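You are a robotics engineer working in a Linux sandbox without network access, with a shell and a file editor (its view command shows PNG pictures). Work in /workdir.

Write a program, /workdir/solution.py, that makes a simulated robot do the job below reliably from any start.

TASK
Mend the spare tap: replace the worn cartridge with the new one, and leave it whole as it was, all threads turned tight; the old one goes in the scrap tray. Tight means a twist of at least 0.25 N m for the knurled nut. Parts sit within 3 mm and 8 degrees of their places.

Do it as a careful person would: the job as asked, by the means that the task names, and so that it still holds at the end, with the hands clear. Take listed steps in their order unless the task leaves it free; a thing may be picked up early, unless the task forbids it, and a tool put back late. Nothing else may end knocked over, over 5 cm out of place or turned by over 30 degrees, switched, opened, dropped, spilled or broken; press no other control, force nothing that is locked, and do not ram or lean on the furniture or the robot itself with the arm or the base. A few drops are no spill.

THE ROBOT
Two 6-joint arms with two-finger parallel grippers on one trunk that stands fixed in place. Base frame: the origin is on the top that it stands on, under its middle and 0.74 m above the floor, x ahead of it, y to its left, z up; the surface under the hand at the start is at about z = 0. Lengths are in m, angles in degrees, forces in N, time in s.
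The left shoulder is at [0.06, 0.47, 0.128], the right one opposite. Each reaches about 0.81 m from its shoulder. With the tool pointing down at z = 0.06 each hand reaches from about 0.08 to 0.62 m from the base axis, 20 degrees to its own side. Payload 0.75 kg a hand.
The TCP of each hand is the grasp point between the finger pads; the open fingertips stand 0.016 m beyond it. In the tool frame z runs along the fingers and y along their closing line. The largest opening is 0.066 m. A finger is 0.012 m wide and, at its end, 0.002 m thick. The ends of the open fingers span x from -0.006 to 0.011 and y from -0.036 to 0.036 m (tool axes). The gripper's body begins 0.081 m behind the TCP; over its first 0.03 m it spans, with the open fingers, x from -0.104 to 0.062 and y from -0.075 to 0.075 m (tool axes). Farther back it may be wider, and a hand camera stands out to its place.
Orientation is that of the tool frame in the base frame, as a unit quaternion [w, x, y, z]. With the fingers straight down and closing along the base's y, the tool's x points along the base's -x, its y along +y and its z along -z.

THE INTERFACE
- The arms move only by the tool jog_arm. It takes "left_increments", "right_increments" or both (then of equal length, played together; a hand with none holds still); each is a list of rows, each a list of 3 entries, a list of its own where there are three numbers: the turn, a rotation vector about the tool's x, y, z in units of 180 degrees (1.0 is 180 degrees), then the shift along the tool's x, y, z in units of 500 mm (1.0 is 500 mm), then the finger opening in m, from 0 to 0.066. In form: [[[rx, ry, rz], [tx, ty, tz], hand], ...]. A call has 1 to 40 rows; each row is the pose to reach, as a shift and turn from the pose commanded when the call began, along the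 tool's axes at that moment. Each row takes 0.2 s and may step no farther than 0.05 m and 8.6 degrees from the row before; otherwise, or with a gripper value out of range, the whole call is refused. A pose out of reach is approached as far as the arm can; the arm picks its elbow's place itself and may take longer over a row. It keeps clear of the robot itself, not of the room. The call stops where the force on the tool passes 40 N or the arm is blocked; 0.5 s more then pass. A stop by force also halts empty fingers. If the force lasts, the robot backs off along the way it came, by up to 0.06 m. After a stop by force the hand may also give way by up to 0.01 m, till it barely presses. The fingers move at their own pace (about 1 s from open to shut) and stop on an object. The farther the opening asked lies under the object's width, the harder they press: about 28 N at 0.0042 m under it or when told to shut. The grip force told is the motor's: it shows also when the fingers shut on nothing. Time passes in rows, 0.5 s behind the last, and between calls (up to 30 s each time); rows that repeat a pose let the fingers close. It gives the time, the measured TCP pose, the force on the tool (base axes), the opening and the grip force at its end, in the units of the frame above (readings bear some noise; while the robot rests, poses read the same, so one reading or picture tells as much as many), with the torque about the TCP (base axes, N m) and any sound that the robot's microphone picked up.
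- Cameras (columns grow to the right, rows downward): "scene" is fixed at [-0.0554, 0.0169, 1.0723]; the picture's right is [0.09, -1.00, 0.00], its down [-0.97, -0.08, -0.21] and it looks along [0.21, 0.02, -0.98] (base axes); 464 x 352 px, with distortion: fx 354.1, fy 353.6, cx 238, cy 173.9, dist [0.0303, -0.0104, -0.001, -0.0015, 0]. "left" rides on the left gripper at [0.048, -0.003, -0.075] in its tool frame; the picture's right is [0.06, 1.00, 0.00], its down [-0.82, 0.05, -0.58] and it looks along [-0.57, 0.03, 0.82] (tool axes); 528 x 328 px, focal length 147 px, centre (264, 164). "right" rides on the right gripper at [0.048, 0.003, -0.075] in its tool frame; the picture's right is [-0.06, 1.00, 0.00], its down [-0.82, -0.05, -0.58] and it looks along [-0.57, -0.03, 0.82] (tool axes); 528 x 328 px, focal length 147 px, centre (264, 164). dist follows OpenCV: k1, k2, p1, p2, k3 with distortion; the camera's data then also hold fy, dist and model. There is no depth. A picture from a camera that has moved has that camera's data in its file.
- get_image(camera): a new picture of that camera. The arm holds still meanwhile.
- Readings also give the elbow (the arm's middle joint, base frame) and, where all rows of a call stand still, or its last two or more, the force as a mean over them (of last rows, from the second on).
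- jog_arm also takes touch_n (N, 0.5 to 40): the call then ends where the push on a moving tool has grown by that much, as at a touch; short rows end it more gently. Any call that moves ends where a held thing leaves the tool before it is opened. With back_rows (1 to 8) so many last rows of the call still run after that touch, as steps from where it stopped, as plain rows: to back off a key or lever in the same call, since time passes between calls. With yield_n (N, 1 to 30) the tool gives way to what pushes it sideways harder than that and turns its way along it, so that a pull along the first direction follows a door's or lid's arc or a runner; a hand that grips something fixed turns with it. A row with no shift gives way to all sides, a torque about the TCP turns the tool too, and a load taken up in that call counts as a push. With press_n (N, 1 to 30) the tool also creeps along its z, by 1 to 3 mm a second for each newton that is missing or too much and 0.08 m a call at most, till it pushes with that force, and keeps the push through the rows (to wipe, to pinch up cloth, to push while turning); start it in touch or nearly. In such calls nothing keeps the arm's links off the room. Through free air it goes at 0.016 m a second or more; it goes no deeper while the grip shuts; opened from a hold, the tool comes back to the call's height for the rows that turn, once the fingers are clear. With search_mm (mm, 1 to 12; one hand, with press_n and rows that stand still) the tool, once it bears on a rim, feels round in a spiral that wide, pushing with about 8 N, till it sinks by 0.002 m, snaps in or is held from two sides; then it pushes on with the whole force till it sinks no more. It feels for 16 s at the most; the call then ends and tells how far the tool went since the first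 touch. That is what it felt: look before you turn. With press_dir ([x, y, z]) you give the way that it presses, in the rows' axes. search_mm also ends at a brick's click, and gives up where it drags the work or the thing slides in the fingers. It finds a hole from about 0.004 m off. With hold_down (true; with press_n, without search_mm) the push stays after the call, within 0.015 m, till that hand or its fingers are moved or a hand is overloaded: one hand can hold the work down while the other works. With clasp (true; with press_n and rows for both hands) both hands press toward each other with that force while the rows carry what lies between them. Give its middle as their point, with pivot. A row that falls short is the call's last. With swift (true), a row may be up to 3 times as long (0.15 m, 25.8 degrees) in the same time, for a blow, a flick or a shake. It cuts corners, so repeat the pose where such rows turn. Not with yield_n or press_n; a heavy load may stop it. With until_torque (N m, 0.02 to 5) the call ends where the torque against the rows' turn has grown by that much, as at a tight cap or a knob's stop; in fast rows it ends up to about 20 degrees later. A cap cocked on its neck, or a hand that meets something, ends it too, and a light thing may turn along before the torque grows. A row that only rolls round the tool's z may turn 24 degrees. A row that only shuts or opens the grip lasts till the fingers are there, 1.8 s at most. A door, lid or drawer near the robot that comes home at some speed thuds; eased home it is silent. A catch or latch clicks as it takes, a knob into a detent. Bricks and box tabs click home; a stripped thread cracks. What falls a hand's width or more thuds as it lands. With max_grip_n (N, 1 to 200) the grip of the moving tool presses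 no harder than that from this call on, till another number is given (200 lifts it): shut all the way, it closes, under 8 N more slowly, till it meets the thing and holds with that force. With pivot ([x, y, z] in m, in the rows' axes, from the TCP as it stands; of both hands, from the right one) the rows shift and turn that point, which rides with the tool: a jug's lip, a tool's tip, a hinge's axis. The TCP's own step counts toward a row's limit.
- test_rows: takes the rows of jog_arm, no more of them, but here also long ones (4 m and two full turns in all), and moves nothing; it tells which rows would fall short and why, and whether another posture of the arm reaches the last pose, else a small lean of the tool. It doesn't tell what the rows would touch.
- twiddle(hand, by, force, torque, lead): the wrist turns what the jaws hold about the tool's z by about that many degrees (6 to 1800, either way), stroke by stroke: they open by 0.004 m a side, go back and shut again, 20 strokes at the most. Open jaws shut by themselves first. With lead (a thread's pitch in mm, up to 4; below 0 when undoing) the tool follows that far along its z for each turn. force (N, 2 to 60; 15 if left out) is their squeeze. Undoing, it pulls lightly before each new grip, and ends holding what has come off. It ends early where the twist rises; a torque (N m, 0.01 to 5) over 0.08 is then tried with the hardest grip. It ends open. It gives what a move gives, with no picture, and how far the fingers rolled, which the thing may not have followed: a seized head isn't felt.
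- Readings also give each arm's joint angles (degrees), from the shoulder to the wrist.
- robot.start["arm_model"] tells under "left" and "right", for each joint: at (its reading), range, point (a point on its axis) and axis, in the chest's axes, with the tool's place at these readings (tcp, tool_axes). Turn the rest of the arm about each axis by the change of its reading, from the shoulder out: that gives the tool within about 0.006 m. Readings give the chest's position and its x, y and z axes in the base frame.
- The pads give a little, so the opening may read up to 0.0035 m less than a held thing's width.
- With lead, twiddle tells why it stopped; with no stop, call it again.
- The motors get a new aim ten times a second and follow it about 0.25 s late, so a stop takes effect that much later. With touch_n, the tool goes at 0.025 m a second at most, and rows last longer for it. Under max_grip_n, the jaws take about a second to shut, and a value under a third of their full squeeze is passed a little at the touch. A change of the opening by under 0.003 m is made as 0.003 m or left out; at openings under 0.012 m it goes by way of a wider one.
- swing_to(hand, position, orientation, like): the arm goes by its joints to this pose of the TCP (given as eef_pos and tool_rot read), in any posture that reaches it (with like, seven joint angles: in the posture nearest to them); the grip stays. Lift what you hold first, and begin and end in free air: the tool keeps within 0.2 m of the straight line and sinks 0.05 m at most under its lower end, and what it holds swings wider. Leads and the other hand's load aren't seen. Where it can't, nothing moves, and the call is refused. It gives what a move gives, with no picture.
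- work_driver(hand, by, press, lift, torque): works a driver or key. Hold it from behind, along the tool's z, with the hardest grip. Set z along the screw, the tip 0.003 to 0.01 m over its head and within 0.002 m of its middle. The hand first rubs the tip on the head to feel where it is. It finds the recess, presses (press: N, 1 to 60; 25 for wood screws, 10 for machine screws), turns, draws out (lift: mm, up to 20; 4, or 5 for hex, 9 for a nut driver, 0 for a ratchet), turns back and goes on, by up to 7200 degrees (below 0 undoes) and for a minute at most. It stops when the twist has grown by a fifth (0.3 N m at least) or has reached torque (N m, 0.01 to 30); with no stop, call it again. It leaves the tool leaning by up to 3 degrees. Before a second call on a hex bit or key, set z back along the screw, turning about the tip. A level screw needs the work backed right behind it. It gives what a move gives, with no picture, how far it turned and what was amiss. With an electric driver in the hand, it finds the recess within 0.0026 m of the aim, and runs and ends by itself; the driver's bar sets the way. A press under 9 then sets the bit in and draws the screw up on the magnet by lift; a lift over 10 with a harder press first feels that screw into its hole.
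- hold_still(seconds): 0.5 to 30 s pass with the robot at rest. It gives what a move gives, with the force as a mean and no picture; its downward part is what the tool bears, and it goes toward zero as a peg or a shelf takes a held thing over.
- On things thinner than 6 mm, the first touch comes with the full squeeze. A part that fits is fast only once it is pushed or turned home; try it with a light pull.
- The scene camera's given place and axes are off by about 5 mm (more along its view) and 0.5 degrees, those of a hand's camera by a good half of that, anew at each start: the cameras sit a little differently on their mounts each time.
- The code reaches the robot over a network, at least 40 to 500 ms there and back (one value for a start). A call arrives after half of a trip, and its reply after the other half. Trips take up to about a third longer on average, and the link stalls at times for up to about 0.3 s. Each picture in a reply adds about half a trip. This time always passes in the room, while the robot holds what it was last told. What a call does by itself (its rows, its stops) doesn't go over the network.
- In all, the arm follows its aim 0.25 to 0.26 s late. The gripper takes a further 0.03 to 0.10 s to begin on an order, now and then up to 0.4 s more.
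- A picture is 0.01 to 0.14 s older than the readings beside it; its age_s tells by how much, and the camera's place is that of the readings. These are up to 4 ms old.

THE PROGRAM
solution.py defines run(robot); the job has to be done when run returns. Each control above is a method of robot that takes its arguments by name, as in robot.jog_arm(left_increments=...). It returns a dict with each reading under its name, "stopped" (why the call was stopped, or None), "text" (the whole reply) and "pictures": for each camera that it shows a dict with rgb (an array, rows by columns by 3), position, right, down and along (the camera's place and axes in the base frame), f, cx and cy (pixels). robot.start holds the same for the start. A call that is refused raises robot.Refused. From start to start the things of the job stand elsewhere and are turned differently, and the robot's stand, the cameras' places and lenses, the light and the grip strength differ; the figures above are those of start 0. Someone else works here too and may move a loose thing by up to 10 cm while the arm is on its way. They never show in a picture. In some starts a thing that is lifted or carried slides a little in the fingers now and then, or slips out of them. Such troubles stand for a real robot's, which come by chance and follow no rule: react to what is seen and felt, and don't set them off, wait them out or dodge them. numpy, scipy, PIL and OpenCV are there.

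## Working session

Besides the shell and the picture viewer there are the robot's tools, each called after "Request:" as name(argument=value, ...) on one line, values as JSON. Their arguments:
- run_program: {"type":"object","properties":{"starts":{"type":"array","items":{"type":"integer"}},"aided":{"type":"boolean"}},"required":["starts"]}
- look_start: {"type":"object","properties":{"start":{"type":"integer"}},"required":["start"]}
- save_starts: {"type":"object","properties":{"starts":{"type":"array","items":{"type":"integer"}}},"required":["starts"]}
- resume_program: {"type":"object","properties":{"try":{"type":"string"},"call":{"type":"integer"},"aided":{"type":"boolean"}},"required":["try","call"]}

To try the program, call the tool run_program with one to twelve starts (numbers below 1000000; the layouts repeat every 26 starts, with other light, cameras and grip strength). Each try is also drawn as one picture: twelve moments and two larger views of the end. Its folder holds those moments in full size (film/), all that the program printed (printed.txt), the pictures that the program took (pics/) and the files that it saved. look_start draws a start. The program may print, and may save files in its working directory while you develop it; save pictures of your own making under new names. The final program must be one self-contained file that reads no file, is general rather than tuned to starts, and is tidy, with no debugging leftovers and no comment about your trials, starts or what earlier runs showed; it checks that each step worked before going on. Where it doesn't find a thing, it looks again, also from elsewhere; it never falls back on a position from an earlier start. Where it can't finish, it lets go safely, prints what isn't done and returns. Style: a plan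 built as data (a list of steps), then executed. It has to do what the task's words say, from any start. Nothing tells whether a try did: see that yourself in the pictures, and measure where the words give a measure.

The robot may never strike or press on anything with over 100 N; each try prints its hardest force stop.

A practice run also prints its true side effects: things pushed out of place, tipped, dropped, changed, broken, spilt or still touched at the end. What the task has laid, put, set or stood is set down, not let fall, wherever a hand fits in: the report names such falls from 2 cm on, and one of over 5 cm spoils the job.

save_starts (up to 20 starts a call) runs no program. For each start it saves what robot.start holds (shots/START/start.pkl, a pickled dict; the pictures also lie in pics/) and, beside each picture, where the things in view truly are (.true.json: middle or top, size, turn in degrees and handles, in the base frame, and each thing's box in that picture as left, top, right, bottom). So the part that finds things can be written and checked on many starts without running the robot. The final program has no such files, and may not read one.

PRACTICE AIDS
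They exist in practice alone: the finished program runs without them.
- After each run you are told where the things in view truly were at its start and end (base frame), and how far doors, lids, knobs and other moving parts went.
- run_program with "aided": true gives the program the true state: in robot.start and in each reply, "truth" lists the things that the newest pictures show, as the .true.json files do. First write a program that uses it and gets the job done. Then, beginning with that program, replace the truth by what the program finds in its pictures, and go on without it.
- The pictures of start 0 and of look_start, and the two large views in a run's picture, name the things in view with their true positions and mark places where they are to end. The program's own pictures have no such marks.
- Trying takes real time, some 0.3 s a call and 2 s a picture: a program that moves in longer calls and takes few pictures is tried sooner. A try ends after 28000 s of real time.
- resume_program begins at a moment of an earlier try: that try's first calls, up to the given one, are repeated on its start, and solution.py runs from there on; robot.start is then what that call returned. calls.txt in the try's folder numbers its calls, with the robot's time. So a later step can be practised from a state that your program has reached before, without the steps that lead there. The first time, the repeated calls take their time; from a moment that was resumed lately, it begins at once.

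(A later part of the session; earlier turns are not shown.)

```bash
cd /workdir && ls && wc -l src/*.py && cat src/a_head.py src/b_models.py
```

```text
__pycache__
build.sh
dev
ed.py
ev
lg
pics
runs
shots
solution.py
src
src_v020
src_v030
src_v033
src_v034
src_v035
start0
tmp
  107 src/a_head.py
  156 src/b_models.py
  350 src/c_vision.py
  228 src/d_arm.py
   84 src/e_grasps.py
  686 src/f_job.py
 1611 total
"""Mends the spare tap: takes it apart, scraps the worn cartridge, fits the new one, rebuilds it.

Lengths are in m and angles in degrees. Poses are 4 x 4 matrices in the base frame. Each thing
is located by fitting a model of its edges to a picture from the hand that works on it.
"""
import copy
import math
from collections import namedtuple

import cv2
import numpy as np
from scipy.spatial.transform import Rotation


class Trouble(Exception):
    """A step did not work."""


class Slip(Trouble):
    """A part has left the fingers, at about this place."""

    def __init__(self, part, place):
        super().__init__(f'the {part.name} has left the fingers')
        self.part, self.place = part, place


# ---------------------------------------------------------------- poses

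UP = np.array([0., 0., 1.])


def unit(vector):
    return vector / max(np.linalg.norm(vector), 1e-9)


def pose(rotation=None, position=(0, 0, 0)):
    matrix = np.eye(4)
    matrix[:3, :3] = np.eye(3) if rotation is None else rotation
    matrix[:3, 3] = position
    return matrix


def shift(x=0., y=0., z=0.):
    return pose(None, (x, y, z))


def turn(vector, about=(0, 0, 0)):
    """The turn by a rotation vector (degrees) about a point."""
    rotation = Rotation.from_rotvec(np.radians(vector)).as_matrix()
    return pose(rotation, np.asarray(about) - rotation @ about)


def inverse(matrix):
    return pose(matrix[:3, :3].T, -matrix[:3, :3].T @ matrix[:3, 3])


def carried(matrix, points):
    return np.asarray(points) @ matrix[:3, :3].T + matrix[:3, 3]


def turn_of(matrix):
    return np.degrees(Rotation.from_matrix(matrix[:3, :3]).as_rotvec())


def between(first, last, share):
    way, roll = (last - first)[:3, 3], turn_of(last @ inverse(first))
    return shift(*way * share) @ turn(roll * share, first[:3, 3]) @ first


def yaw_of(matrix):
    return math.degrees(math.atan2(matrix[1, 0] - matrix[0, 1], matrix[0, 0] + matrix[1, 1]))


def tilt_of(matrix):
    return math.degrees(math.atan2(math.hypot(*matrix[:2, 2]), matrix[2, 2]))


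def lean_of(matrix):
    """The rotation vector that would stand a pose upright."""
    return unit(np.cross(matrix[:3, 2], UP)) * tilt_of(matrix)


def standing(position, yaw=0.):
    return shift(*position) @ turn(UP * yaw)


def raised(place, height):
    return shift(z=height - place[2, 3]) @ place


def pointing_down(yaw=0., pitch=0.):
    """The tool's turn: fingers down, hand camera behind, fingers swung ahead by pitch."""
    return turn(UP * yaw) @ turn([0, 180 - pitch, 0])


def apart(first, second):
    """The level distance of two poses."""
    return np.linalg.norm((first - second)[:2, 3])


def heading(vector):
    return math.degrees(math.atan2(vector[1], vector[0]))


def wrapped(angle):
    return (angle + 180) % 360 - 180

# ---------------------------------------------------------------- models
# A thing's frame lies under its axis, at its foot; spout, lever and rib point along -x.
# A contrast weighs the picture's planes, inside less outside; its last entry tells if the sign counts.
# An edge without a line is its solid's outline. Its sight bounds the sine of the elevation it is seen from.

ANY, BLUE, GREY, PAPER = (3, 3, 3, 5, 0), (5, 0, 0, 0, 1), (3, 0, 0, -4, 1), (4, 0, 0, 2, 1)
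RED, GOLD, DARK = (0, 5, -3, 0, 1), (0, 0, 5, 0, 1), (0, 0, 0, -5, 1)
ABOVE, BELOW, BENEATH, BESIDE = (.15, 1), (-1, -.15), (-1, -.9), (-.6, .6)

Edge = namedtuple('Edge', 'contrast line sight', defaults=(None, (-1, 1)))
Solid = namedtuple('Solid', 'name corners edges', defaults=((),))
Grip = namedtuple('Grip', 'height width')
Part = namedtuple('Part', 'name solids rests seat height grip waist entry slack keyed', defaults=(False,))


def circle(radius, height):
    angles = np.linspace(0, 2 * np.pi, 49)
    return np.column_stack([radius * np.cos(angles), radius * np.sin(angles), np.full(49, height)])


def rim(contrast, radius, height, sight=ABOVE):
    return Edge(contrast, circle(radius, height), sight)


def cylinder(radius, foot, top):
    return np.vstack([circle(radius, foot), circle(radius, top)])


def box(xs, ys, zs):
    return np.array([[x, y, z] for x in xs for y in ys for z in zs], float)


def corners_of(solids):
    return np.vstack([solid.corners for solid in solids])


def placed(place, solids):
    return [Solid(name, carried(place, corners),
                  [edge if edge.line is None else edge._replace(line=carried(place, edge.line)) for edge in edges])
            for name, corners, edges in solids]


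def only(solids, *names):
    """The solids of other names keep no edges: they merely hide what lies behind them."""
    return [solid if solid.name in names else Solid(solid.name, solid.corners) for solid in solids]


PAD = np.array([.0025, 0, .009])  # the point of the tool that is to lie on a gripped part's axis
TIPS = .017


def fingers(opening):
    """The two fingers, in the tool frame."""
    edge = np.array([[.015, .0177, -.02], [.0076, .0021, .016], [.0076, .0003, .016],
                     [-.002, .0003, .016], [-.0162, .004, -.025]]) + [0, opening / 2, 0]
    root = box((-.023, .02), (opening / 2 + .008, opening / 2 + .03), (-.045,))
    return [Solid('finger', np.vstack([edge, root]) * [1, side, 1], [Edge(GREY, edge * [1, side, 1])])
            for side in (-1, 1)]


def blades(opening):
    """Points that outline the fingers, in the tool frame."""
    levels = (.016, .004, .002), (-.002, .009, .01), (-.02, .016, .018), (-.045, .021, .03)
    return np.vstack([box(np.linspace(-half, half, 3) + .002, np.outer([-1, 1], np.add(opening / 2, [0, flare])).flat, [z])
                      for z, half, flare in levels])


# Points that outline the gripper's rail, its camera and bracket, and the wrist.
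HAND = np.vstack([box(np.linspace(-.04, .045, 7), np.linspace(-.075, .075, 11), (-.08, -.11)),
                  box(np.linspace(-.104, .064, 12), np.linspace(-.03, .03, 5), (-.08, -.11)),
                  cylinder(.05, -.15, -.19)[::2]])


def cartridge(foot=0., tint=ANY):
    """As much of a cartridge as stands above foot."""
    pieces = [(.034, 'cartridge', cylinder(.015, foot, .034), tint),
              (.034, 'rib', box((-.017, -.015), (-.002, .002), (max(foot, .012), .034)), RED),
              (.054, 'cartridge', cylinder(.0095, max(foot, .034), .054), ANY),
              (.074, 'cartridge', box((-.0047, .0047), (-.0047, .0047), (max(foot, .054), .074)), ANY)]
    return [Solid(name, corners, [Edge(contrast)]) for top, name, corners, contrast in pieces if top > foot]


STANDING, LYING, PROPPED, INVERTED = (turn((0, tilt, 0)) for tilt in (0, 90, 135, 180))
SIDEWAYS = [turn((0, -8, 0)) @ turn((tilt, 0, 0)) for tilt in (90, -90)]
SOCKET = box((-.0047, .0047), (-.0047, .0047), [0])[[0, 1, 3, 2, 0]]

# rests: how it can lie on the table; seat: the height of its foot on the tap; grip: the height over its foot at which
# the fingers take it for the tap, and its width there; waist: the same for standing it up again;
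# entry: how far over its seat it meets the narrowest fit; slack: how far over it it counts as home.
WORN = Part('worn cartridge', cartridge(), [STANDING, LYING], .107, .074, Grip(.046, .018), Grip(.047, .018), .026, .007)
NEW = WORN._replace(name='new cartridge', solids=cartridge(0, BLUE), grip=Grip(.065, .009), keyed=True)
WASHER = Part('thrust washer', [Solid('washer', cylinder(.0165, 0, .004), [Edge(ANY), rim(ANY, .0105, .004)])],
              [STANDING], .141, .004, Grip(.0035, .032), Grip(.002, .032), .02, .005)
NUT = Part('knurled nut',
           [Solid('nut', cylinder(.0227, 0, .025), [Edge(GOLD), rim(ANY, .0105, .025), rim(ANY, .0198, 0, BELOW),
                                                    rim(ANY, .0105, .023, BENEATH)])],
           [STANDING, LYING, INVERTED], .123, .025, Grip(.01, .046), Grip(.0125, .046), .022, .003)
LOOSE_NUT = NUT._replace(seat=.1285, entry=.0165)
RING = Part('limiter ring', [Solid('ring', cylinder(.0144, 0, .008), [Edge(RED), rim(ANY, .0102, .008)])],
            [STANDING], .148, .008, Grip(.008, .028), Grip(.004, .028), .013, .004)
DOME = Part('dome cover',
            [Solid('dome', np.vstack([cylinder(.026, 0, .042), circle(.0213, .047)]),
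                   [Edge(ANY), rim(ANY, .026, .042), rim(ANY, .0213, .047), rim(ANY, .011, .047),
                    rim(ANY, .026, 0, BELOW), rim(ANY, .0238, 0, BELOW), rim(ANY, .011, .045, BENEATH)])],
            [STANDING, LYING, PROPPED, INVERTED], .115, .047, Grip(.021, .053), Grip(.023, .053), .033, .006)
HANDLE = Part('mixer handle',
              [Solid('handle', cylinder(.019, 0, .022),
                     [Edge(ANY, None, BESIDE), rim(ANY, .019, 0, BELOW), Edge(DARK, SOCKET, BELOW)]),
               Solid('handle', box((-.08, -.018), (-.008, .008), (.017, .0205)), [Edge(ANY)]),
               Solid('handle', cylinder(.019, .018, .024), [rim(ANY, .0187, .0222), rim(ANY, .0174, .024)])],
              [STANDING, INVERTED, *SIDEWAYS], .166, .024, Grip(.0095, .038), Grip(.006, .038), .0155, .003, True)
STACK = [WASHER, NUT, RING, DOME, HANDLE]
PARTS = {part.name: part for part in [WORN, NEW] + STACK}
DROOP = turn([0, -3, 0])
PITCH = .0015

BODY = [Solid('plate', box((-.06, .06), (-.075, .075), (0, .0195)), [Edge(BLUE)]),
        Solid('body', cylinder(.0312, .0195, .024), [Edge(ANY)]),
        Solid('spout', box((-.119, -.02), (-.013, .013), (.06, .09))),
        Solid('body', cylinder(.026, .09, .115), [rim(ANY, .026, .115)])]
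NECK = Solid('body', cylinder(.0195, .115, .133), [Edge(GOLD), rim(ANY, .0163, .133)])

# The leaflet's frame lies in the middle of its foot line; its sloping card is made up of strips.
LEAFLET = [Solid('leaflet', carried(turn((0, -55, 0)), box((x, x + .018), (-.21, .21), [0]))) for x in np.arange(0, .32, .018)]
CARD = np.array([[.09, -.21, .13], [0, -.21, .003], [0, .21, .003], [.09, .21, .13]])
LEAFLET[-1] = LEAFLET[-1]._replace(edges=[Edge(PAPER, CARD)])
TRUNK = [Solid('trunk', cylinder(.045, 0, .07)), Solid('trunk', cylinder(.025, .07, .3))]


def middle_of(part, place):
    return carried(place, UP * part.height / 2)


def laid(part, turned, spot):
    """The part turned so, with its middle over a spot and its lowest point as high as that spot."""
    x, y, _ = middle_of(part, turned)
    return shift(*spot - np.array([x, y, carried(turned, corners_of(part.solids))[:, 2].min()])) @ turned


def tap_model(mounted):
    """What shows of the tap with these parts on it, from the bottom up."""
    def seated(part, solids=None):
        return placed(shift(z=part.seat), solids or part.solids)

    if not mounted:
        return BODY + [NECK]
    if DOME in mounted:
        top = seated(HANDLE, placed(DROOP, HANDLE.solids)) if HANDLE in mounted else seated(NEW, cartridge(.054))
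        return BODY[:3] + seated(DOME) + top
    solids = BODY + (seated(mounted[2]) if mounted[2:] else
                     [NECK._replace(edges=NECK.edges[:1])] + seated(NEW, cartridge(.026)[:2]))
    top = mounted[-1]
    if top in (WASHER, RING):
        solids = solids + seated(top)
    return solids + seated(NEW, cartridge(top.seat + top.height - NEW.seat if mounted[1:] else .034))
```

```bash
cd /workdir && cat src/c_vision.py
```

```text
# ---------------------------------------------------------------- pictures

Fit = namedtuple('Fit', 'support pose')
UNSEEN = .2  # what a hidden edge counts for
CELL = .003
TABLE = np.stack(np.meshgrid(np.arange(-.03, .55, CELL), np.arange(-.6, .6, CELL), [0], indexing='ij'), -1)[:, :, 0]
MIDDLE = (TABLE[..., 0] > 0) & (TABLE[..., 0] < .4) & (abs(TABLE[..., 1]) < .45)


def ranked(fits):
    return sorted(fits, key=lambda fit: -fit.support)


def best(fits):
    return ranked(fits)[0]


def alike(difference):
    """Whether two colours differ by no more than grain and shade do."""
    return ((difference > [-.13, -.07, -.047]) & (difference < [.12, .09, .06])).all(-1)


def cells_of(points):
    return np.rint((points - TABLE[0, 0])[:, :2] / CELL).astype(np.int32)


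class View:
    """A picture as planes of coolness, redness, yellowness and light, and its camera's pose."""

    def __init__(self, picture):
        red, green, blue = cv2.split(cv2.GaussianBlur(picture['rgb'].astype(np.float32), (0, 0), .6))
        self.planes = np.dstack([(blue - red) / (blue + red + 12), (red - green) / (red + green + 12),
                                 (green - blue) / (green + blue + 12), np.sqrt((red + green + blue) / 765)])
        axes = np.column_stack([picture['right'], picture['down'], picture['along']])
        self.camera = pose(Rotation.from_matrix(axes).as_matrix(), picture['position'])
        self.focal = picture['f']
        self.middle = np.array([picture['cx'], picture['cy']]) - .5
        self.hidden = np.zeros(red.shape, np.uint8)

    def project(self, place, points):
        """Pixels and depths of points that are given in the frame place."""
        local = carried(inverse(self.camera) @ place, points)
        depth = np.maximum(local[..., 2:], .004)
        return self.focal * local[..., :2] / depth + self.middle, depth

    def sample(self, pixels):
        flat = pixels.reshape(-1, pixels.shape[-2], 2).astype(np.float32)
        values = cv2.remap(self.planes, flat[..., 0], flat[..., 1], cv2.INTER_LINEAR, borderMode=cv2.BORDER_REPLICATE)
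        return values.reshape(pixels.shape[:-1] + (4,))

    def visible(self, pixels, hidden):
        height, width = hidden.shape
        shown = (pixels > 2).all(-1) & (pixels < [width - 3, height - 3]).all(-1)
        column, row = np.rint(pixels[shown]).astype(int).T
        shown[shown] = hidden[row, column] == 0
        return shown

    def hide(self, place, solids, hidden=None):
        """Leaves what lies behind these solids out of the fits to come."""
        hidden = self.hidden if hidden is None else hidden
        for solid in solids:
            hull = cv2.convexHull(np.rint(self.project(place, solid.corners)[0]).astype(np.int32))
            cv2.fillConvexPoly(hidden, hull, 1)
            cv2.polylines(hidden, [hull], True, 1, 2)

    def edges(self, place, solids, gap=2.):
        """Points on the edges that the model turns to the camera: position, pixel, outward normal, contrast and share."""
        hidden = np.zeros_like(self.hidden)
        found = [(np.zeros((0, 3)), np.zeros((0, 2)), np.zeros((0, 2)), np.zeros((0, 5)), np.zeros(0))]
        eye = carried(inverse(place), self.camera[:3, 3])
        for solid in solids[::-1 if eye[2] > 0 else 1]:
            elevation = unit(eye - solid.corners.mean(0))[2]
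            for contrast, line, (low, high) in solid.edges:
                if not low <= elevation <= high:
                    continue
                if line is None:
                    hull = cv2.convexHull(self.project(place, solid.corners)[0].astype(np.float32), returnPoints=False)
                    line = solid.corners[np.r_[hull[:, 0], hull[0]]]
                start, depth = self.project(place, line)
                run = np.diff(start, axis=0)
                length = np.linalg.norm(run, axis=1) + 1e-9
                passed = np.r_[0, np.cumsum(length)]
                along = np.arange(gap / 2, min(passed[-1], 4000), gap)
                side = np.searchsorted(passed, along) - 1
                share = ((along - passed[side]) / length[side])[:, None]
                pixels = start[side] + run[side] * share
                share = share * depth[side] / (share * depth[side] + (1 - share) * depth[side + 1])
                points = line[side] * (1 - share) + line[side + 1] * share
                sense = np.sign(cv2.contourArea(start.astype(np.float32), oriented=True))
                normals = run[side][:, ::-1] * [sense, -sense] / length[side, None]
                shown = self.visible(pixels, hidden)
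                count = shown.sum()
                found.append((points[shown], pixels[shown], normals[shown], np.tile(contrast, (count, 1)),
                              np.full(count, 1 / max(count, 8))))
            self.hide(place, [solid], hidden)
        return [np.concatenate(column) for column in zip(*found)]

    def strength(self, pixels, normals, contrast):
        """How much the picture looks like the wanted edge at these pixels."""
        step = (self.sample(pixels - .8 * normals) - self.sample(pixels + .8 * normals)) * contrast[..., :4]
        return np.where(contrast[..., 4], step.sum(-1), np.linalg.norm(step, axis=-1))

    def nearest_edge(self, pixels, normals, contrast, reach):
        """The distance along each normal to the likeliest edge, and that edge's weight."""
        steps = np.arange(-reach - .5, reach + .51, .25)
        values = self.strength(pixels[:, None] + normals[:, None] * steps[:, None], normals[:, None], contrast[:, None])
        middle = values[:, 2:-2]
        peaks = (middle >= values[:, 1:-3]) & (middle > values[:, 3:-1]) & (middle > 0)
        best = np.argmax(peaks * middle * np.exp(-.5 * (steps[2:-2] / reach) ** 2), 1)
        rows = np.arange(len(best))
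        before, top, behind = (values[rows, best + k] for k in (0, 2, 4))
        finer = np.clip(.25 * (before - behind) / np.minimum(before - 2 * top + behind, -1e-6), -.3, .3)
        return steps[best + 2] + finer, peaks[rows, best] * np.clip(top / .4, 0, 1) ** 2

    def slide(self, place, solids, reach):
        """Slides the model level by up to reach: its best score and pose."""
        points, _, normals, contrast, _ = self.edges(place, solids, 3.)
        if len(points) < 12:
            return Fit(0., place)
        few = slice(None, None, 1 + len(points) // 120)
        points, normals, contrast = carried(place, points[few]), normals[few], contrast[few]
        stride = self.project(np.eye(4), points)[1].mean() / self.focal
        span = np.arange(-round(reach / stride), round(reach / stride) + 1) * stride
        moves = np.stack(np.meshgrid(span, span, [0]), -1).reshape(-1, 1, 3)
        pixels = self.project(np.eye(4), points + moves)[0]
        values = np.clip(self.strength(pixels, normals, contrast) / .6, -.3, 1)
        scores = np.where(self.visible(pixels, self.hidden), values, UNSEEN).mean(1)
        return Fit(scores.max(), shift(*moves[np.argmax(scores), 0]) @ place)

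    def fit(self, place, solids, spread, pivot, expected=None, reaches=(3, 2, 1.5, 1.5), evenly=False):
        """Fits a pose to the edges; spread is how far it may shift and turn (about pivot) from expected.

        Its support is the share that shows of the edges in sight; or, evenly, of each edge whether hidden or not.
        """
        def moved(change):
            return shift(*change[:3]) @ turn(change[3:], pivot) @ expected

        expected = place if expected is None else expected
        spread = np.asarray(spread, float)
        offset = place @ inverse(expected)
        change = np.r_[carried(offset, pivot) - pivot, turn_of(offset)]
        for reach in reaches:
            points, pixels, normals, contrast, shares = self.edges(moved(change), solids)
            shown = self.visible(pixels, self.hidden)
            if shown.sum() < 12:
                return Fit(0., expected)
            points, pixels, normals, contrast = points[shown], pixels[shown], normals[shown], contrast[shown]
            misses, weights = self.nearest_edge(pixels, normals, contrast, reach)
            slopes = np.column_stack([((self.project(moved(change + nudge), points)[0] - pixels) * normals).sum(1)
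                                      for nudge in np.diag(spread) / 1000]) * 1000
            step = np.zeros(6)
            for softness in (1., .6, .4, .3, .3):
                trust = weights / (1 + ((misses - slopes @ step) / (reach * softness)) ** 2)
                step = np.linalg.solve(slopes.T @ (slopes * trust[:, None]) + np.eye(6),
                                       slopes.T @ (trust * misses) - change / spread)
            change = change + step * spread
        agreeing = np.full(len(shown), UNSEEN)
        agreeing[shown] = np.sqrt(weights) * (abs(misses - slopes @ step) < .8)
        return Fit(np.average(agreeing, weights=shares if evenly else shown), moved(change))

    def tints(self, points):
        """The colours that show at those of the points which are in sight."""
        pixels = self.project(np.eye(4), points)[0]
        return self.sample(pixels)[self.visible(pixels, self.hidden), :3]

    def from_above(self, height):
        """The picture laid on a level plane over the table, each plane less the wood's; and where it shows."""
        pixels, depth = self.project(shift(z=height), TABLE)
        shown = self.visible(pixels, self.hidden) & (depth[..., 0] > .02)
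        planes = self.sample(pixels)
        warm = shown & (planes[..., 0] < -.1) & (planes[..., 1] < .25)
        if not warm.any():
            raise Trouble('the table does not show')
        return planes - np.median(planes[warm], 0), shown

    def wood(self):
        """The cells of the table that show bare."""
        planes, shown = self.from_above(0)
        coolness, _, _, light = np.moveaxis(self.sample(self.project(np.eye(4), TABLE)[0]), -1, 0)
        sunlit = (light > .9) & (coolness < -.04)
        return shown & (alike(cv2.GaussianBlur(planes, (0, 0), 1.5)[..., :3]) | sunlit)

    def patch(self, tint, size, height, yaws):
        """The rectangle on the table that stands out most by its tint: its score and pose."""
        planes, shown = self.from_above(height)
        colour = np.clip(planes @ tint[:4] + tint[4], 0, 1) * shown
        fits = []
        for yaw in yaws:
            means = []
            for kernel in footprint(size, yaw), footprint(np.add(size, .04), yaw) - footprint(size, yaw):
                seen = cv2.filter2D(shown.astype(float), -1, kernel, borderType=cv2.BORDER_CONSTANT)
                means.append(cv2.filter2D(colour, -1, kernel, borderType=cv2.BORDER_CONSTANT)
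                             / np.maximum(seen, .9 * kernel.sum()))
            scores = (means[0] - means[1]) * MIDDLE
            fits.append(Fit(scores.max(), standing(TABLE[np.unravel_index(np.argmax(scores), scores.shape)], yaw)))
        return best(fits)


def shadow(points):
    """The cells of the table under these points and between them."""
    return cv2.fillConvexPoly(np.zeros(TABLE.shape[:2], np.uint8), cv2.convexHull(cells_of(points)[:, ::-1].copy()), 1)


def grown(heights, margin):
    size = 2 * round(abs(margin) / CELL) + 1
    return (cv2.dilate if margin > 0 else cv2.erode)(heights, cv2.getStructuringElement(cv2.MORPH_ELLIPSE, (size, size)))


class Relief:
    """How high things stand on the table. What is neither known nor bare is taken to be no higher than a basket."""
    MARGINS = .015, .006, 0, -.009

    def __init__(self, things, bare):
        known = np.zeros(bare.shape, np.float32)
        known[:, [0, -1]] = known[-1] = 1
        for place, solids in things:
            for solid in placed(place, solids):
                known = np.maximum(known, shadow(solid.corners) * np.float32(solid.corners[:, 2].max()))
        self.room = cv2.distanceTransform((bare & (known == 0)).astype(np.uint8), cv2.DIST_L2, 5) * CELL
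        feared = np.maximum(known, np.float32(.08) * ~bare)
        self.maps = [(grown(known, margin / 3) - .007, grown(feared, margin) - .003) for margin in self.MARGINS]

    def tightness(self, *outlines):
        """How many of the margins are not kept by the points of the fingers and those of the rest of the arm."""
        cells = [tuple(np.clip(cells_of(points), 0, np.subtract(TABLE.shape[:2], 1)).T) for points in outlines]
        return sum(any((heights[under] > points[:, 2]).any() for heights, under, points in zip(maps, cells, outlines))
                   for maps in self.maps)


def footprint(size, yaw=0.):
    """A turned rectangle as a mask with the table's grid."""
    span = np.arange(-44, 45) * CELL
    local = carried(turn(-UP * yaw), np.stack(np.meshgrid(span, span, [0], indexing='ij'), -1)[:, :, 0])
    return (abs(local[..., :2]) <= np.divide(size, 2)).all(-1).astype(float)


def fit_tap(view, guess, mounted, reach, yaws=(0,), rise=.004):
    """Fits the tap: first its plate, then its top, whose offset from the plate tells its lean."""
    model = tap_model(mounted)
    plate, top = only(model, 'plate'), only(model[:3]) + model[3:]
    place = best(view.slide(guess @ turn(UP * yaw), plate, reach) for yaw in yaws).pose
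    place = view.fit(place, plate, [.01, .01, rise / 4, .3, .3, 5], place[:3, 3], reaches=(4, 3, 2)).pose
    fits = []
    for start in place, shift(z=-rise) @ place, shift(z=rise) @ place:
        aside = (view.slide(start, top, min(reach, .016)).pose - start)[:3, 3]
        leaning = turn(np.degrees(np.cross(UP, aside) / .14), start[:3, 3]) @ start
        fits.append(view.fit(leaning, model, [.01, .01, rise / 4, 4, 4, 4], carried(place, UP * .14)))
    return best(fits)


def fit_leaflet(view, tap):
    """Fits the leaflet, which stands behind the tap."""
    card = LEAFLET[-1:]
    starts = [view.slide(standing(tap[:3, 3] + [x, y, 0], yaw), card, .028)
              for x in (.1, .15, .2) for y in np.arange(-.15, .16, .05) for yaw in range(-21, 22, 3)]
    return best(view.fit(place, card, [.01, .01, .002, 1, 1, 3], place[:3, 3], reaches=(4, 3, 2, 1.5))
                for _, place in ranked(starts)[:4])


def along_sight(view, place, rise):
    """The pose that is higher by rise and shows at the same place of the picture."""
    sight = view.camera[:3, 3] - place[:3, 3]
    return shift(*sight * rise / sight[2]) @ place


def ribless(part):
    return [solid for solid in part.solids if solid.name != 'rib']


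def fit_part(view, place, part, tilt=3.):
    """Fits a part that is about at place."""
    support, place = view.fit(place, ribless(part), [.003, .003, .002, tilt, tilt, 5], middle_of(part, place), evenly=True)
    if part.name == NUT.name and tilt_of(place) < 45:  # its top is even, its hollow side is not
        face = np.array([circle(radius, NUT.height) for radius in np.arange(.014, .0201, .001)])
        light = view.sample(view.project(place, face)[0])[..., 3]
        support -= np.clip(np.median(np.ptp(light, axis=0)) / light.mean() - .06, 0, .1) * 2
    return Fit(support, place)


def fit_loose(view, guess, part, reach):
    """Fits a part that rests as guessed, but may be off by reach and by some millimetres in height."""
    starts = [view.slide(along_sight(view, guess, rise), ribless(part), reach) for rise in np.arange(-.006, .007, .003)]
    return best(fit_part(view, place, part, 1.5) for _, place in ranked(starts)[:4])


def fit_hanging(view, seat, part):
    """Fits a part that has fallen on to the tap."""
    tilts = [np.eye(4)] + [turn(carried(turn(UP * yaw), (tilt, 0, 0))) for yaw in range(0, 360, 45)
                           for tilt in ((14, 30) if part.height < .01 else (12,))]
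    rises = np.arange(0, max(part.entry + .006, .175 - part.seat - part.height), .004)
    starts = [view.slide(seat @ shift(z=rise) @ tilt @ turn(UP * yaw), ribless(part), .005)
              for rise in rises for tilt in tilts for yaw in range(0, 360 if part is HANDLE else 1, 90)]
    return best(fit_part(view, place, part, 4) for _, place in ranked(starts)[:6])


def likely_poses(view, spots, part, reach):
    """The poses, the likeliest first, in which a part may have come to rest within reach of one of these spots."""
    extent = np.linalg.norm(corners_of(part.solids) - UP * part.height / 2, axis=1).max()
    turns = round(extent * view.focal / view.camera[2, 3])
    fits = []
    for rest in part.rests:
        yaws = [0] if abs(rest[2, 2]) > .99 and part is not HANDLE else np.arange(turns) * 360 / turns
        starts = [ranked(view.slide(laid(part, turn(UP * yaw) @ rest, spot), ribless(part), reach) for yaw in yaws)
                  for spot in spots]
        for _, place in ranked(fit for turned in starts for fit in turned[:4])[:4 + len(spots) // 3]:
            fits.append(best(fit_part(view, along_sight(view, place, rise), part) for rise in (-.005, 0, .005)))
    marks = [[0, 0, 0], [0, 0, .04], [-.06 * (part is HANDLE), 0, 0]]
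    distinct = []
    for fit in ranked(fits):
        if all(abs(carried(fit.pose, marks) - carried(other.pose, marks)).max() > .01 for other in distinct):
            distinct.append(fit)
    return distinct


def fit_held(view, tool, hold, part, fresh):
    """Fits the pose of a part in the fingers, which centre it along their closing line.

    A fresh hold may be off across the fingers; later the part can only have slid down or swung.
    """
    def fitted(changes, spread):
        starts = [view.slide(change @ hold, part.solids, 0) for change in changes]
        return best(view.fit(place, part.solids, spread + [4 if part.keyed else .01], PAD, reaches=(2, 1.5, 1.5))
                    for _, place in ranked(starts)[:4])

    view = copy.copy(view)
    view.camera = inverse(tool) @ view.camera
    if fresh:
        depths = np.arange(-.006, .0061, .002) if part is NEW else [0]
        return fitted([shift(x, 0, z) for x in np.arange(-.005, .0051, .001) for z in depths],
                      [.001, .0003, .001 if part is NEW else .0002, .3, 2 if part is NEW else .3])
    firm = fitted([np.eye(4)], [.0005, .0003, .0002, .3, .3])
    overlap = TIPS - carried(hold, corners_of(part.solids))[:, 2].min()
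    moved = fitted([shift(*-slid * tool[2, :3]) @ turn((0, swing, 0), PAD)
                    for slid in np.arange(0, np.clip(overlap, .001, .025), .0015) for swing in range(-16, 17, 4)],
                   [.0003, .0003, .001, .3, 1.5])
    return moved if moved.support > firm.support + .12 else firm


def rib_of(view, place):
    """How red the rib of a cartridge at place shows, and the cartridge's pose by it."""
    rib = np.array([[-.0165, y, z] for y in (-.001, .001) for z in np.arange(.016, .033, .002)])
    facing = heading((place - view.camera)[:3, 3])
    poses = [standing(place[:3, 3], facing + yaw) for yaw in range(-70, 71)]
    red = view.sample(np.array([view.project(option, rib)[0] for option in poses]))[..., 1].mean(1)
    red = red - np.median(red)
    weights = np.clip(red - red.max() / 2, 0, None)
    return Fit(red.max(), poses[round(np.average(np.arange(len(poses)), weights=weights + 1e-9))])
```

```bash
cd /workdir && cat src/d_arm.py src/e_grasps.py
```

```text
# ---------------------------------------------------------------- arms

OPEN = .066
TOUCH = 5.5  # N: more than the joints' friction shows
TUG = 11.
CRUISE = .24
APPROACH = .05  # from how far over a grasp the hand comes straight down
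ELBOW_ROOM = .1  # how far the elbow may swing out behind the shoulder


class Arm:
    """One arm with its hand and camera.

    The hand truly leans against what the motors read, and the camera sits a little off its given
    place. Both are measured in pictures, and pose is the reading with that lean put right.
    """

    def __init__(self, robot, side):
        start = robot.start
        self.robot, self.side = robot, side
        self.outward = 1 if side == 'left' else -1
        model = start['arm_model'][side]
        self.shoulder = np.add(start['chest position'], model['point'][1])
        joints = [model['point'][k] for k in (1, 3, 5)] + [model['tcp']]
        self.lengths = np.linalg.norm(np.diff(joints, axis=0), axis=1)
        self.lean, self.leaning = np.eye(3), True
        self.opening = OPEN
        self.part = self.hold = self.span = None  # what it holds, that part's pose in the tool, and its width
        self.ready = False  # whether that part is held as it is needed
        self.level = None  # the height at which this arm has felt the tap to stand
        self.note(start)
        view = View(start['pictures'][side])
        view.camera = self.given_mount = inverse(self.reading) @ view.camera
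        model = fingers(self.width)
        found = view.fit(view.slide(np.eye(4), model, .007).pose, model, [.0025] * 3 + [.3] * 3,
                         view.camera[:3, 3], np.eye(4), (5, 3, 2, 1.5))
        self.mount = inverse(found.pose) @ self.given_mount

    def note(self, reply):
        w, x, y, z = reply[f'{self.side}_tool_rot']
        self.reading = pose(Rotation.from_quat([x, y, z, w]).as_matrix(), reply[f'{self.side}_eef_pos'])
        self.width = reply[f'{self.side}_width']
        self.force = np.array(reply[f'{self.side}_force'])
        self.twist = reply[f'{self.side}_ft_torque'][2]
        self.reply = reply

    @property
    def pose(self):
        return pose(self.lean @ self.reading[:3, :3], self.reading[:3, 3])

    @property
    def height(self):
        return self.reading[2, 3]

    def look(self):
        view = View(self.robot.get_image(camera=self.side)['pictures'][self.side])
        self.reading = view.camera @ inverse(self.given_mount)
        view.camera = self.pose @ self.mount
        view.hide(self.pose, fingers(self.width))
        return view

    def rows(self, changes):
        return {f'{self.side}_increments': [[(turn_of(change) / 180).tolist(), (change[:3, 3] * 2).tolist(), self.opening]
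                                            for change in changes]}

    def changes(self, targets):
        return [inverse(self.reading) @ pose(self.lean.T @ target[:3, :3], target[:3, 3]) for target in targets]

    def play(self, changes, **options):
        """Runs rows, given as changes of the tool frame; tells whether they were stopped."""
        self.note(self.robot.jog_arm(**self.rows(changes), **options))
        stopped = self.reply['stopped'] or ''
        if self.part and self.reply[f'{self.side}_grip_force'] < 5:
            self.note(self.robot.hold_still(seconds=1))
        if self.part and (self.width < self.span - .004 or 'left the tool' in stopped):
            slip, self.part = Slip(self.part, self.pose @ self.hold), None
            self.grip(OPEN)
            raise slip
        return bool(stopped)

    def joints(self, place):
        """Where the elbow and the wrist are with the tool at place."""
        upper, fore, hand = self.lengths
        way = carried(place, -UP * hand) - self.shoulder
        span = np.linalg.norm(way)
        along = min((span ** 2 + upper ** 2 - fore ** 2) / (2 * span), upper)
        elbow = way * along / span + unit(UP - way * way[2] / span ** 2) * math.sqrt(upper ** 2 - along ** 2)
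        return self.shoulder + elbow, self.shoulder + way

    def shortfall(self, place):
        """The level direction in which a pose has to give if it stretches or folds the arm too far; else None."""
        elbow, wrist = self.joints(place)
        out = unit((wrist - self.shoulder) * [1, 1, 0])
        if np.linalg.norm(wrist - self.shoulder) > sum(self.lengths[:2]) - .012:
            return -out
        if (self.shoulder - elbow) @ out > ELBOW_ROOM or unit(wrist - elbow) @ place[:3, 2] < -.5:
            return out
        return None

    def within(self, place):
        """The nearest pose to place that neither stretches nor folds the arm too far."""
        for _ in range(100):
            if (way := self.shortfall(place)) is None:
                break
            place = shift(*way * .005) @ place
        return place

    def hinge(self, place):
        """The axis round which the wrist is bent; its length is the sine of the bend."""
        elbow, wrist = self.joints(place)
        return np.cross(unit(wrist - elbow), place[:3, 2])

    def rolled(self, place):
        return math.degrees(math.atan2(*self.hinge(place) @ place[:3, :2]))

    def reaches(self, place):
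        """Whether a pose leaves all joints clear of their ends, and the wrist bent the usual way."""
        across = unit(np.cross(UP, self.joints(place)[1] - self.shoulder))
        return self.shortfall(place) is None and self.hinge(place) @ across > .2 and abs(self.rolled(place)) < 165

    def above(self, place):
        """Where the tool is clear of the table over place; a hand that cannot lean so up there is straightened."""
        high = raised(place, max(CRUISE, place[2, 3]))
        lean = lean_of(high @ turn((180, 0, 0)))
        for share in 0, .25, .5, .75, 1:
            tool = self.within(turn(lean * share, high[:3, 3]) @ high)
            if self.reaches(tool):
                break
        return tool

    def outlines(self, tool, *openings):
        """The points of the fingers, and those of the hand and forearm, on the way down to this pose."""
        hover = shift(z=APPROACH) @ tool
        top = self.above(hover)
        way = [tool, shift(z=APPROACH / 2) @ tool] + [between(hover, top, share) for share in (0, .2, .4, .6, .8)]
        tips = np.vstack([PAD] + [blades(opening) for opening in openings])
        forearms = np.array([np.linspace(*self.joints(place), 12) for place in way])
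        return (np.vstack([carried(place, tips) for place in way]),
                np.vstack([carried(place, HAND) for place in way]
                          + [(forearms[..., None, :] + circle(.035, -.035)[::8]).reshape(-1, 3)]))

    def move(self, *waypoints, pace=.03, **options):
        """Goes straight from waypoint to waypoint, by at most pace a row."""
        targets = [self.pose]
        for waypoint in waypoints:
            start = targets[-1]
            change = inverse(start) @ waypoint
            count = math.ceil(max(np.linalg.norm(change[:3, 3]) / pace, np.linalg.norm(turn_of(change)) / 8, 1))
            targets += [between(start, waypoint, (row + 1) / count) for row in range(count)]
        changes = [np.eye(4)] + self.changes(targets[1:])
        return any(self.play([inverse(changes[first]) @ change for change in changes[first + 1:first + 41]], **options)
                   for first in range(0, len(changes) - 1, 40))

    def travel(self, target, wary=False):
        """Goes over everything on the table and comes down to target; the joints' slack is then taken up."""
        first, last = self.above(self.pose), self.above(shift(z=.012) @ target)
        middle = between(first, last, .5) @ turn(UP * 180 * (abs(self.rolled(first) - self.rolled(last)) > 180))
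        way = [first, self.within(middle), last]
        if apart(self.pose, target) < .04 and np.linalg.norm(turn_of(target @ inverse(self.pose))) < 30:
            way = [shift(z=max(self.height - target[2, 3], .012)) @ target]
        stopped = self.move(*way) or self.move(target, **({'touch_n': 12} if wary else {}))
        miss = inverse(target) @ self.pose
        if stopped or np.linalg.norm(miss[:3, 3]) > .025 or np.linalg.norm(turn_of(miss)) > 9:
            raise Trouble(f'the {self.side} arm did not get to where it was sent')

    def grip(self, opening):
        self.opening = opening
        self.play([np.eye(4)])

    def lower(self, target, feel=0., play=.05):
        """Sinks to target, or by up to feel beyond it; tells whether something held the tool up.

        The last stretch is steered from the wrist, whose joints have the least slack, by at most play.
        """
        steered = np.zeros(3)
        while (left := self.height - target[2, 3] + feel) > .001:
            now = self.pose
            miss, roll = (target - now)[:3, 3] * [.7, .7, 0], turn_of(target @ inverse(now)) * .7
            miss = np.clip(steered + miss, -play, play) - steered
            steered += miss
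            if left > .02 + feel and play > .01:
                aim = shift(*miss - UP * min((left - feel) / 3, .012)) @ turn(roll, now[:3, 3]) @ now
            else:
                swing = np.degrees(np.cross(now[:3, 2], miss) / self.lengths[2])
                aim = (shift(z=-np.clip(left / 2, .0015, .003)) @ turn(swing, carried(now, -UP * self.lengths[2]))
                       @ turn(UP * roll[2] * (play > .01), now[:3, 3]) @ now)
            if self.move(aim) or self.force[2] > TOUCH:
                return True
        return False

    def rise(self, height, clear=.02):
        """Goes straight up to a height, steering till it has risen by clear; tells whether it came free."""
        start = self.pose
        for _ in range(8):
            if self.height < start[2, 3] + clear:
                self.move(shift(*(start - self.pose)[:2, 3] * .7, .007) @ self.pose)
                if self.force[2] < -TUG:
                    return False
        return not self.move(raised(start, height), pace=.012)

    def ease(self):
        """Takes the push off the tool."""
        for _ in range(8):
            if self.force[2] > TOUCH:
                self.move(shift(z=np.clip(self.force[2] / 6000, .0015, .004)) @ self.pose)

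    def press(self, force, **options):
        """Pushes straight down."""
        self.play([np.eye(4)] * 3, press_n=force, press_dir=(-self.pose[2, :3]).tolist(), **options)

    def roll(self, degrees, advance=0., pace=8., **options):
        """Rolls the tool about its own axis, and shifts it along that axis."""
        count = max(math.ceil(abs(degrees) / pace), 1)
        return self.play([shift(z=advance * share) @ turn(UP * degrees * share)
                          for share in np.arange(1, count + 1) / count], **options)

    def wind(self, angle):
        """Rolls the wrist to this angle from the middle of its range."""
        self.roll(angle - self.rolled(self.reading), pace=23.)

    def straighten(self, place):
        """Takes the hand's lean from a thing that must stand upright; gives that thing's pose put right."""
        correction = turn(lean_of(place), self.reading[:3, 3])
        self.lean = correction[:3, :3] @ self.lean
        self.leaning = np.linalg.norm(lean_of(place)) > 1.5
        return correction @ place



# ---------------------------------------------------------------- grasps
# The fingers' closing line stays level. A hand that leans one way to take a part and the other way to set
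# it down gives it a quarter turn: so a part that has fallen over is stood up again.

READY, UPRIGHT, ON_SIDE, OVERTURNED = range(4)  # how far a grasp gets a part; ready: held as it is needed
PITCHES = 0, -20, 20, -35, 40, 50
PITCH_RANGE = -35, 55  # beyond these the hand would meet the table

Grasp = namedtuple('Grasp', 'stage yaw pitch')
Righting = namedtuple('Righting', 'stage pitch lacking')


def holding(point, yaw=0., pitch=0.):
    """The tool's pose with its pads on a point."""
    return shift(*point) @ pointing_down(yaw, pitch) @ shift(*-PAD)


def opening_for(width):
    return min(width + .02, OPEN)


def is_lying(place):
    return 45 < tilt_of(place) < 155


def is_low(part, place):
    """Whether a part is taken with the fingertips on the ground."""
    return part.height < .05 and tilt_of(place) < 45


def grip_for(part, grasp):
    return part.grip if grasp.stage == READY else part.waist


def tool_for(part, place, grasp):
    """The tool's pose for a grasp. Its yaw counts from a lying part's axis, or from a lever or rib."""
    facing = heading(place[:3, 2]) if is_lying(place) else heading(place[:3, 0]) * part.keyed
    if is_low(part, place):
        point = middle_of(part, place) + UP * (TIPS - PAD[2] - part.height / 2)
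    else:
        point = carried(place, UP * grip_for(part, grasp).height)
    return holding(point, facing + grasp.yaw, grasp.pitch)


def righting(part, hold):
    """How a held part is best set down: how it then rests, the hand's pitch, and how far it has to tip by itself."""
    tilt = math.degrees(math.atan2(-hold[0, 2], -hold[2, 2]))
    ways = []
    for stage, goal in (UPRIGHT, 0), (ON_SIDE, 90), (ON_SIDE, -90), (OVERTURNED, 180):
        wanted = wrapped(tilt - goal)
        pitch = np.clip(wanted, *PITCH_RANGE)
        if abs(wanted - pitch) < (42 if part is HANDLE and stage == UPRIGHT else 21):
            ways.append(Righting(stage, pitch, wanted - pitch))
    return min(ways, key=lambda way: (way.stage * (part is not WORN), abs(way.pitch + way.lacking)))


def grasps(part, place, usual):
    """The grasps for a resting part, each with its cost; usual is the yaw and pitch that it needs at the tap."""
    tilt = tilt_of(place)
    yaws = (0, 180) if is_lying(place) else range(-180, 180, 15)
    if part is HANDLE and not is_lying(place):
        yaws = (90, -90) if tilt > 90 else (0, 30, -30, 150, -150, 180)
    options = []
    for yaw in yaws:
        for pitch in {*PITCHES, usual[1]}:
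            hold = inverse(tool_for(part, place, Grasp(UPRIGHT, yaw, pitch))) @ place
            stage, _, lacking = righting(part, hold)
            if part is HANDLE and tilt > 45 and hold[2, 2] < -.2:  # a finger would come down on the lever
                continue
            if part is WORN or tilt < 10 and pitch == usual[1] and (yaw == usual[0] or not part.keyed):
                stage = READY
            options.append((70 * stage + abs(lacking) + abs(pitch) / 3 + abs(yaw) / 15, Grasp(stage, yaw, pitch)))
    return sorted(options)


def placings(part, hold):
    """The ways to set a held part on the origin: its pose as it leaves the fingers, and at rest."""
    stage, pitch, lacking = righting(part, hold)
    turned = pose(hold[:3, :3])
    first = -heading((pointing_down(0, pitch) @ turned)[:3, 0]) if stage == UPRIGHT and part.keyed else 0
    for yaw in sorted(range(-180, 180, 30), key=abs):
        yield [laid(part, pointing_down(first + yaw, lean) @ turned, np.zeros(3)) for lean in (pitch, pitch + lacking)]
```

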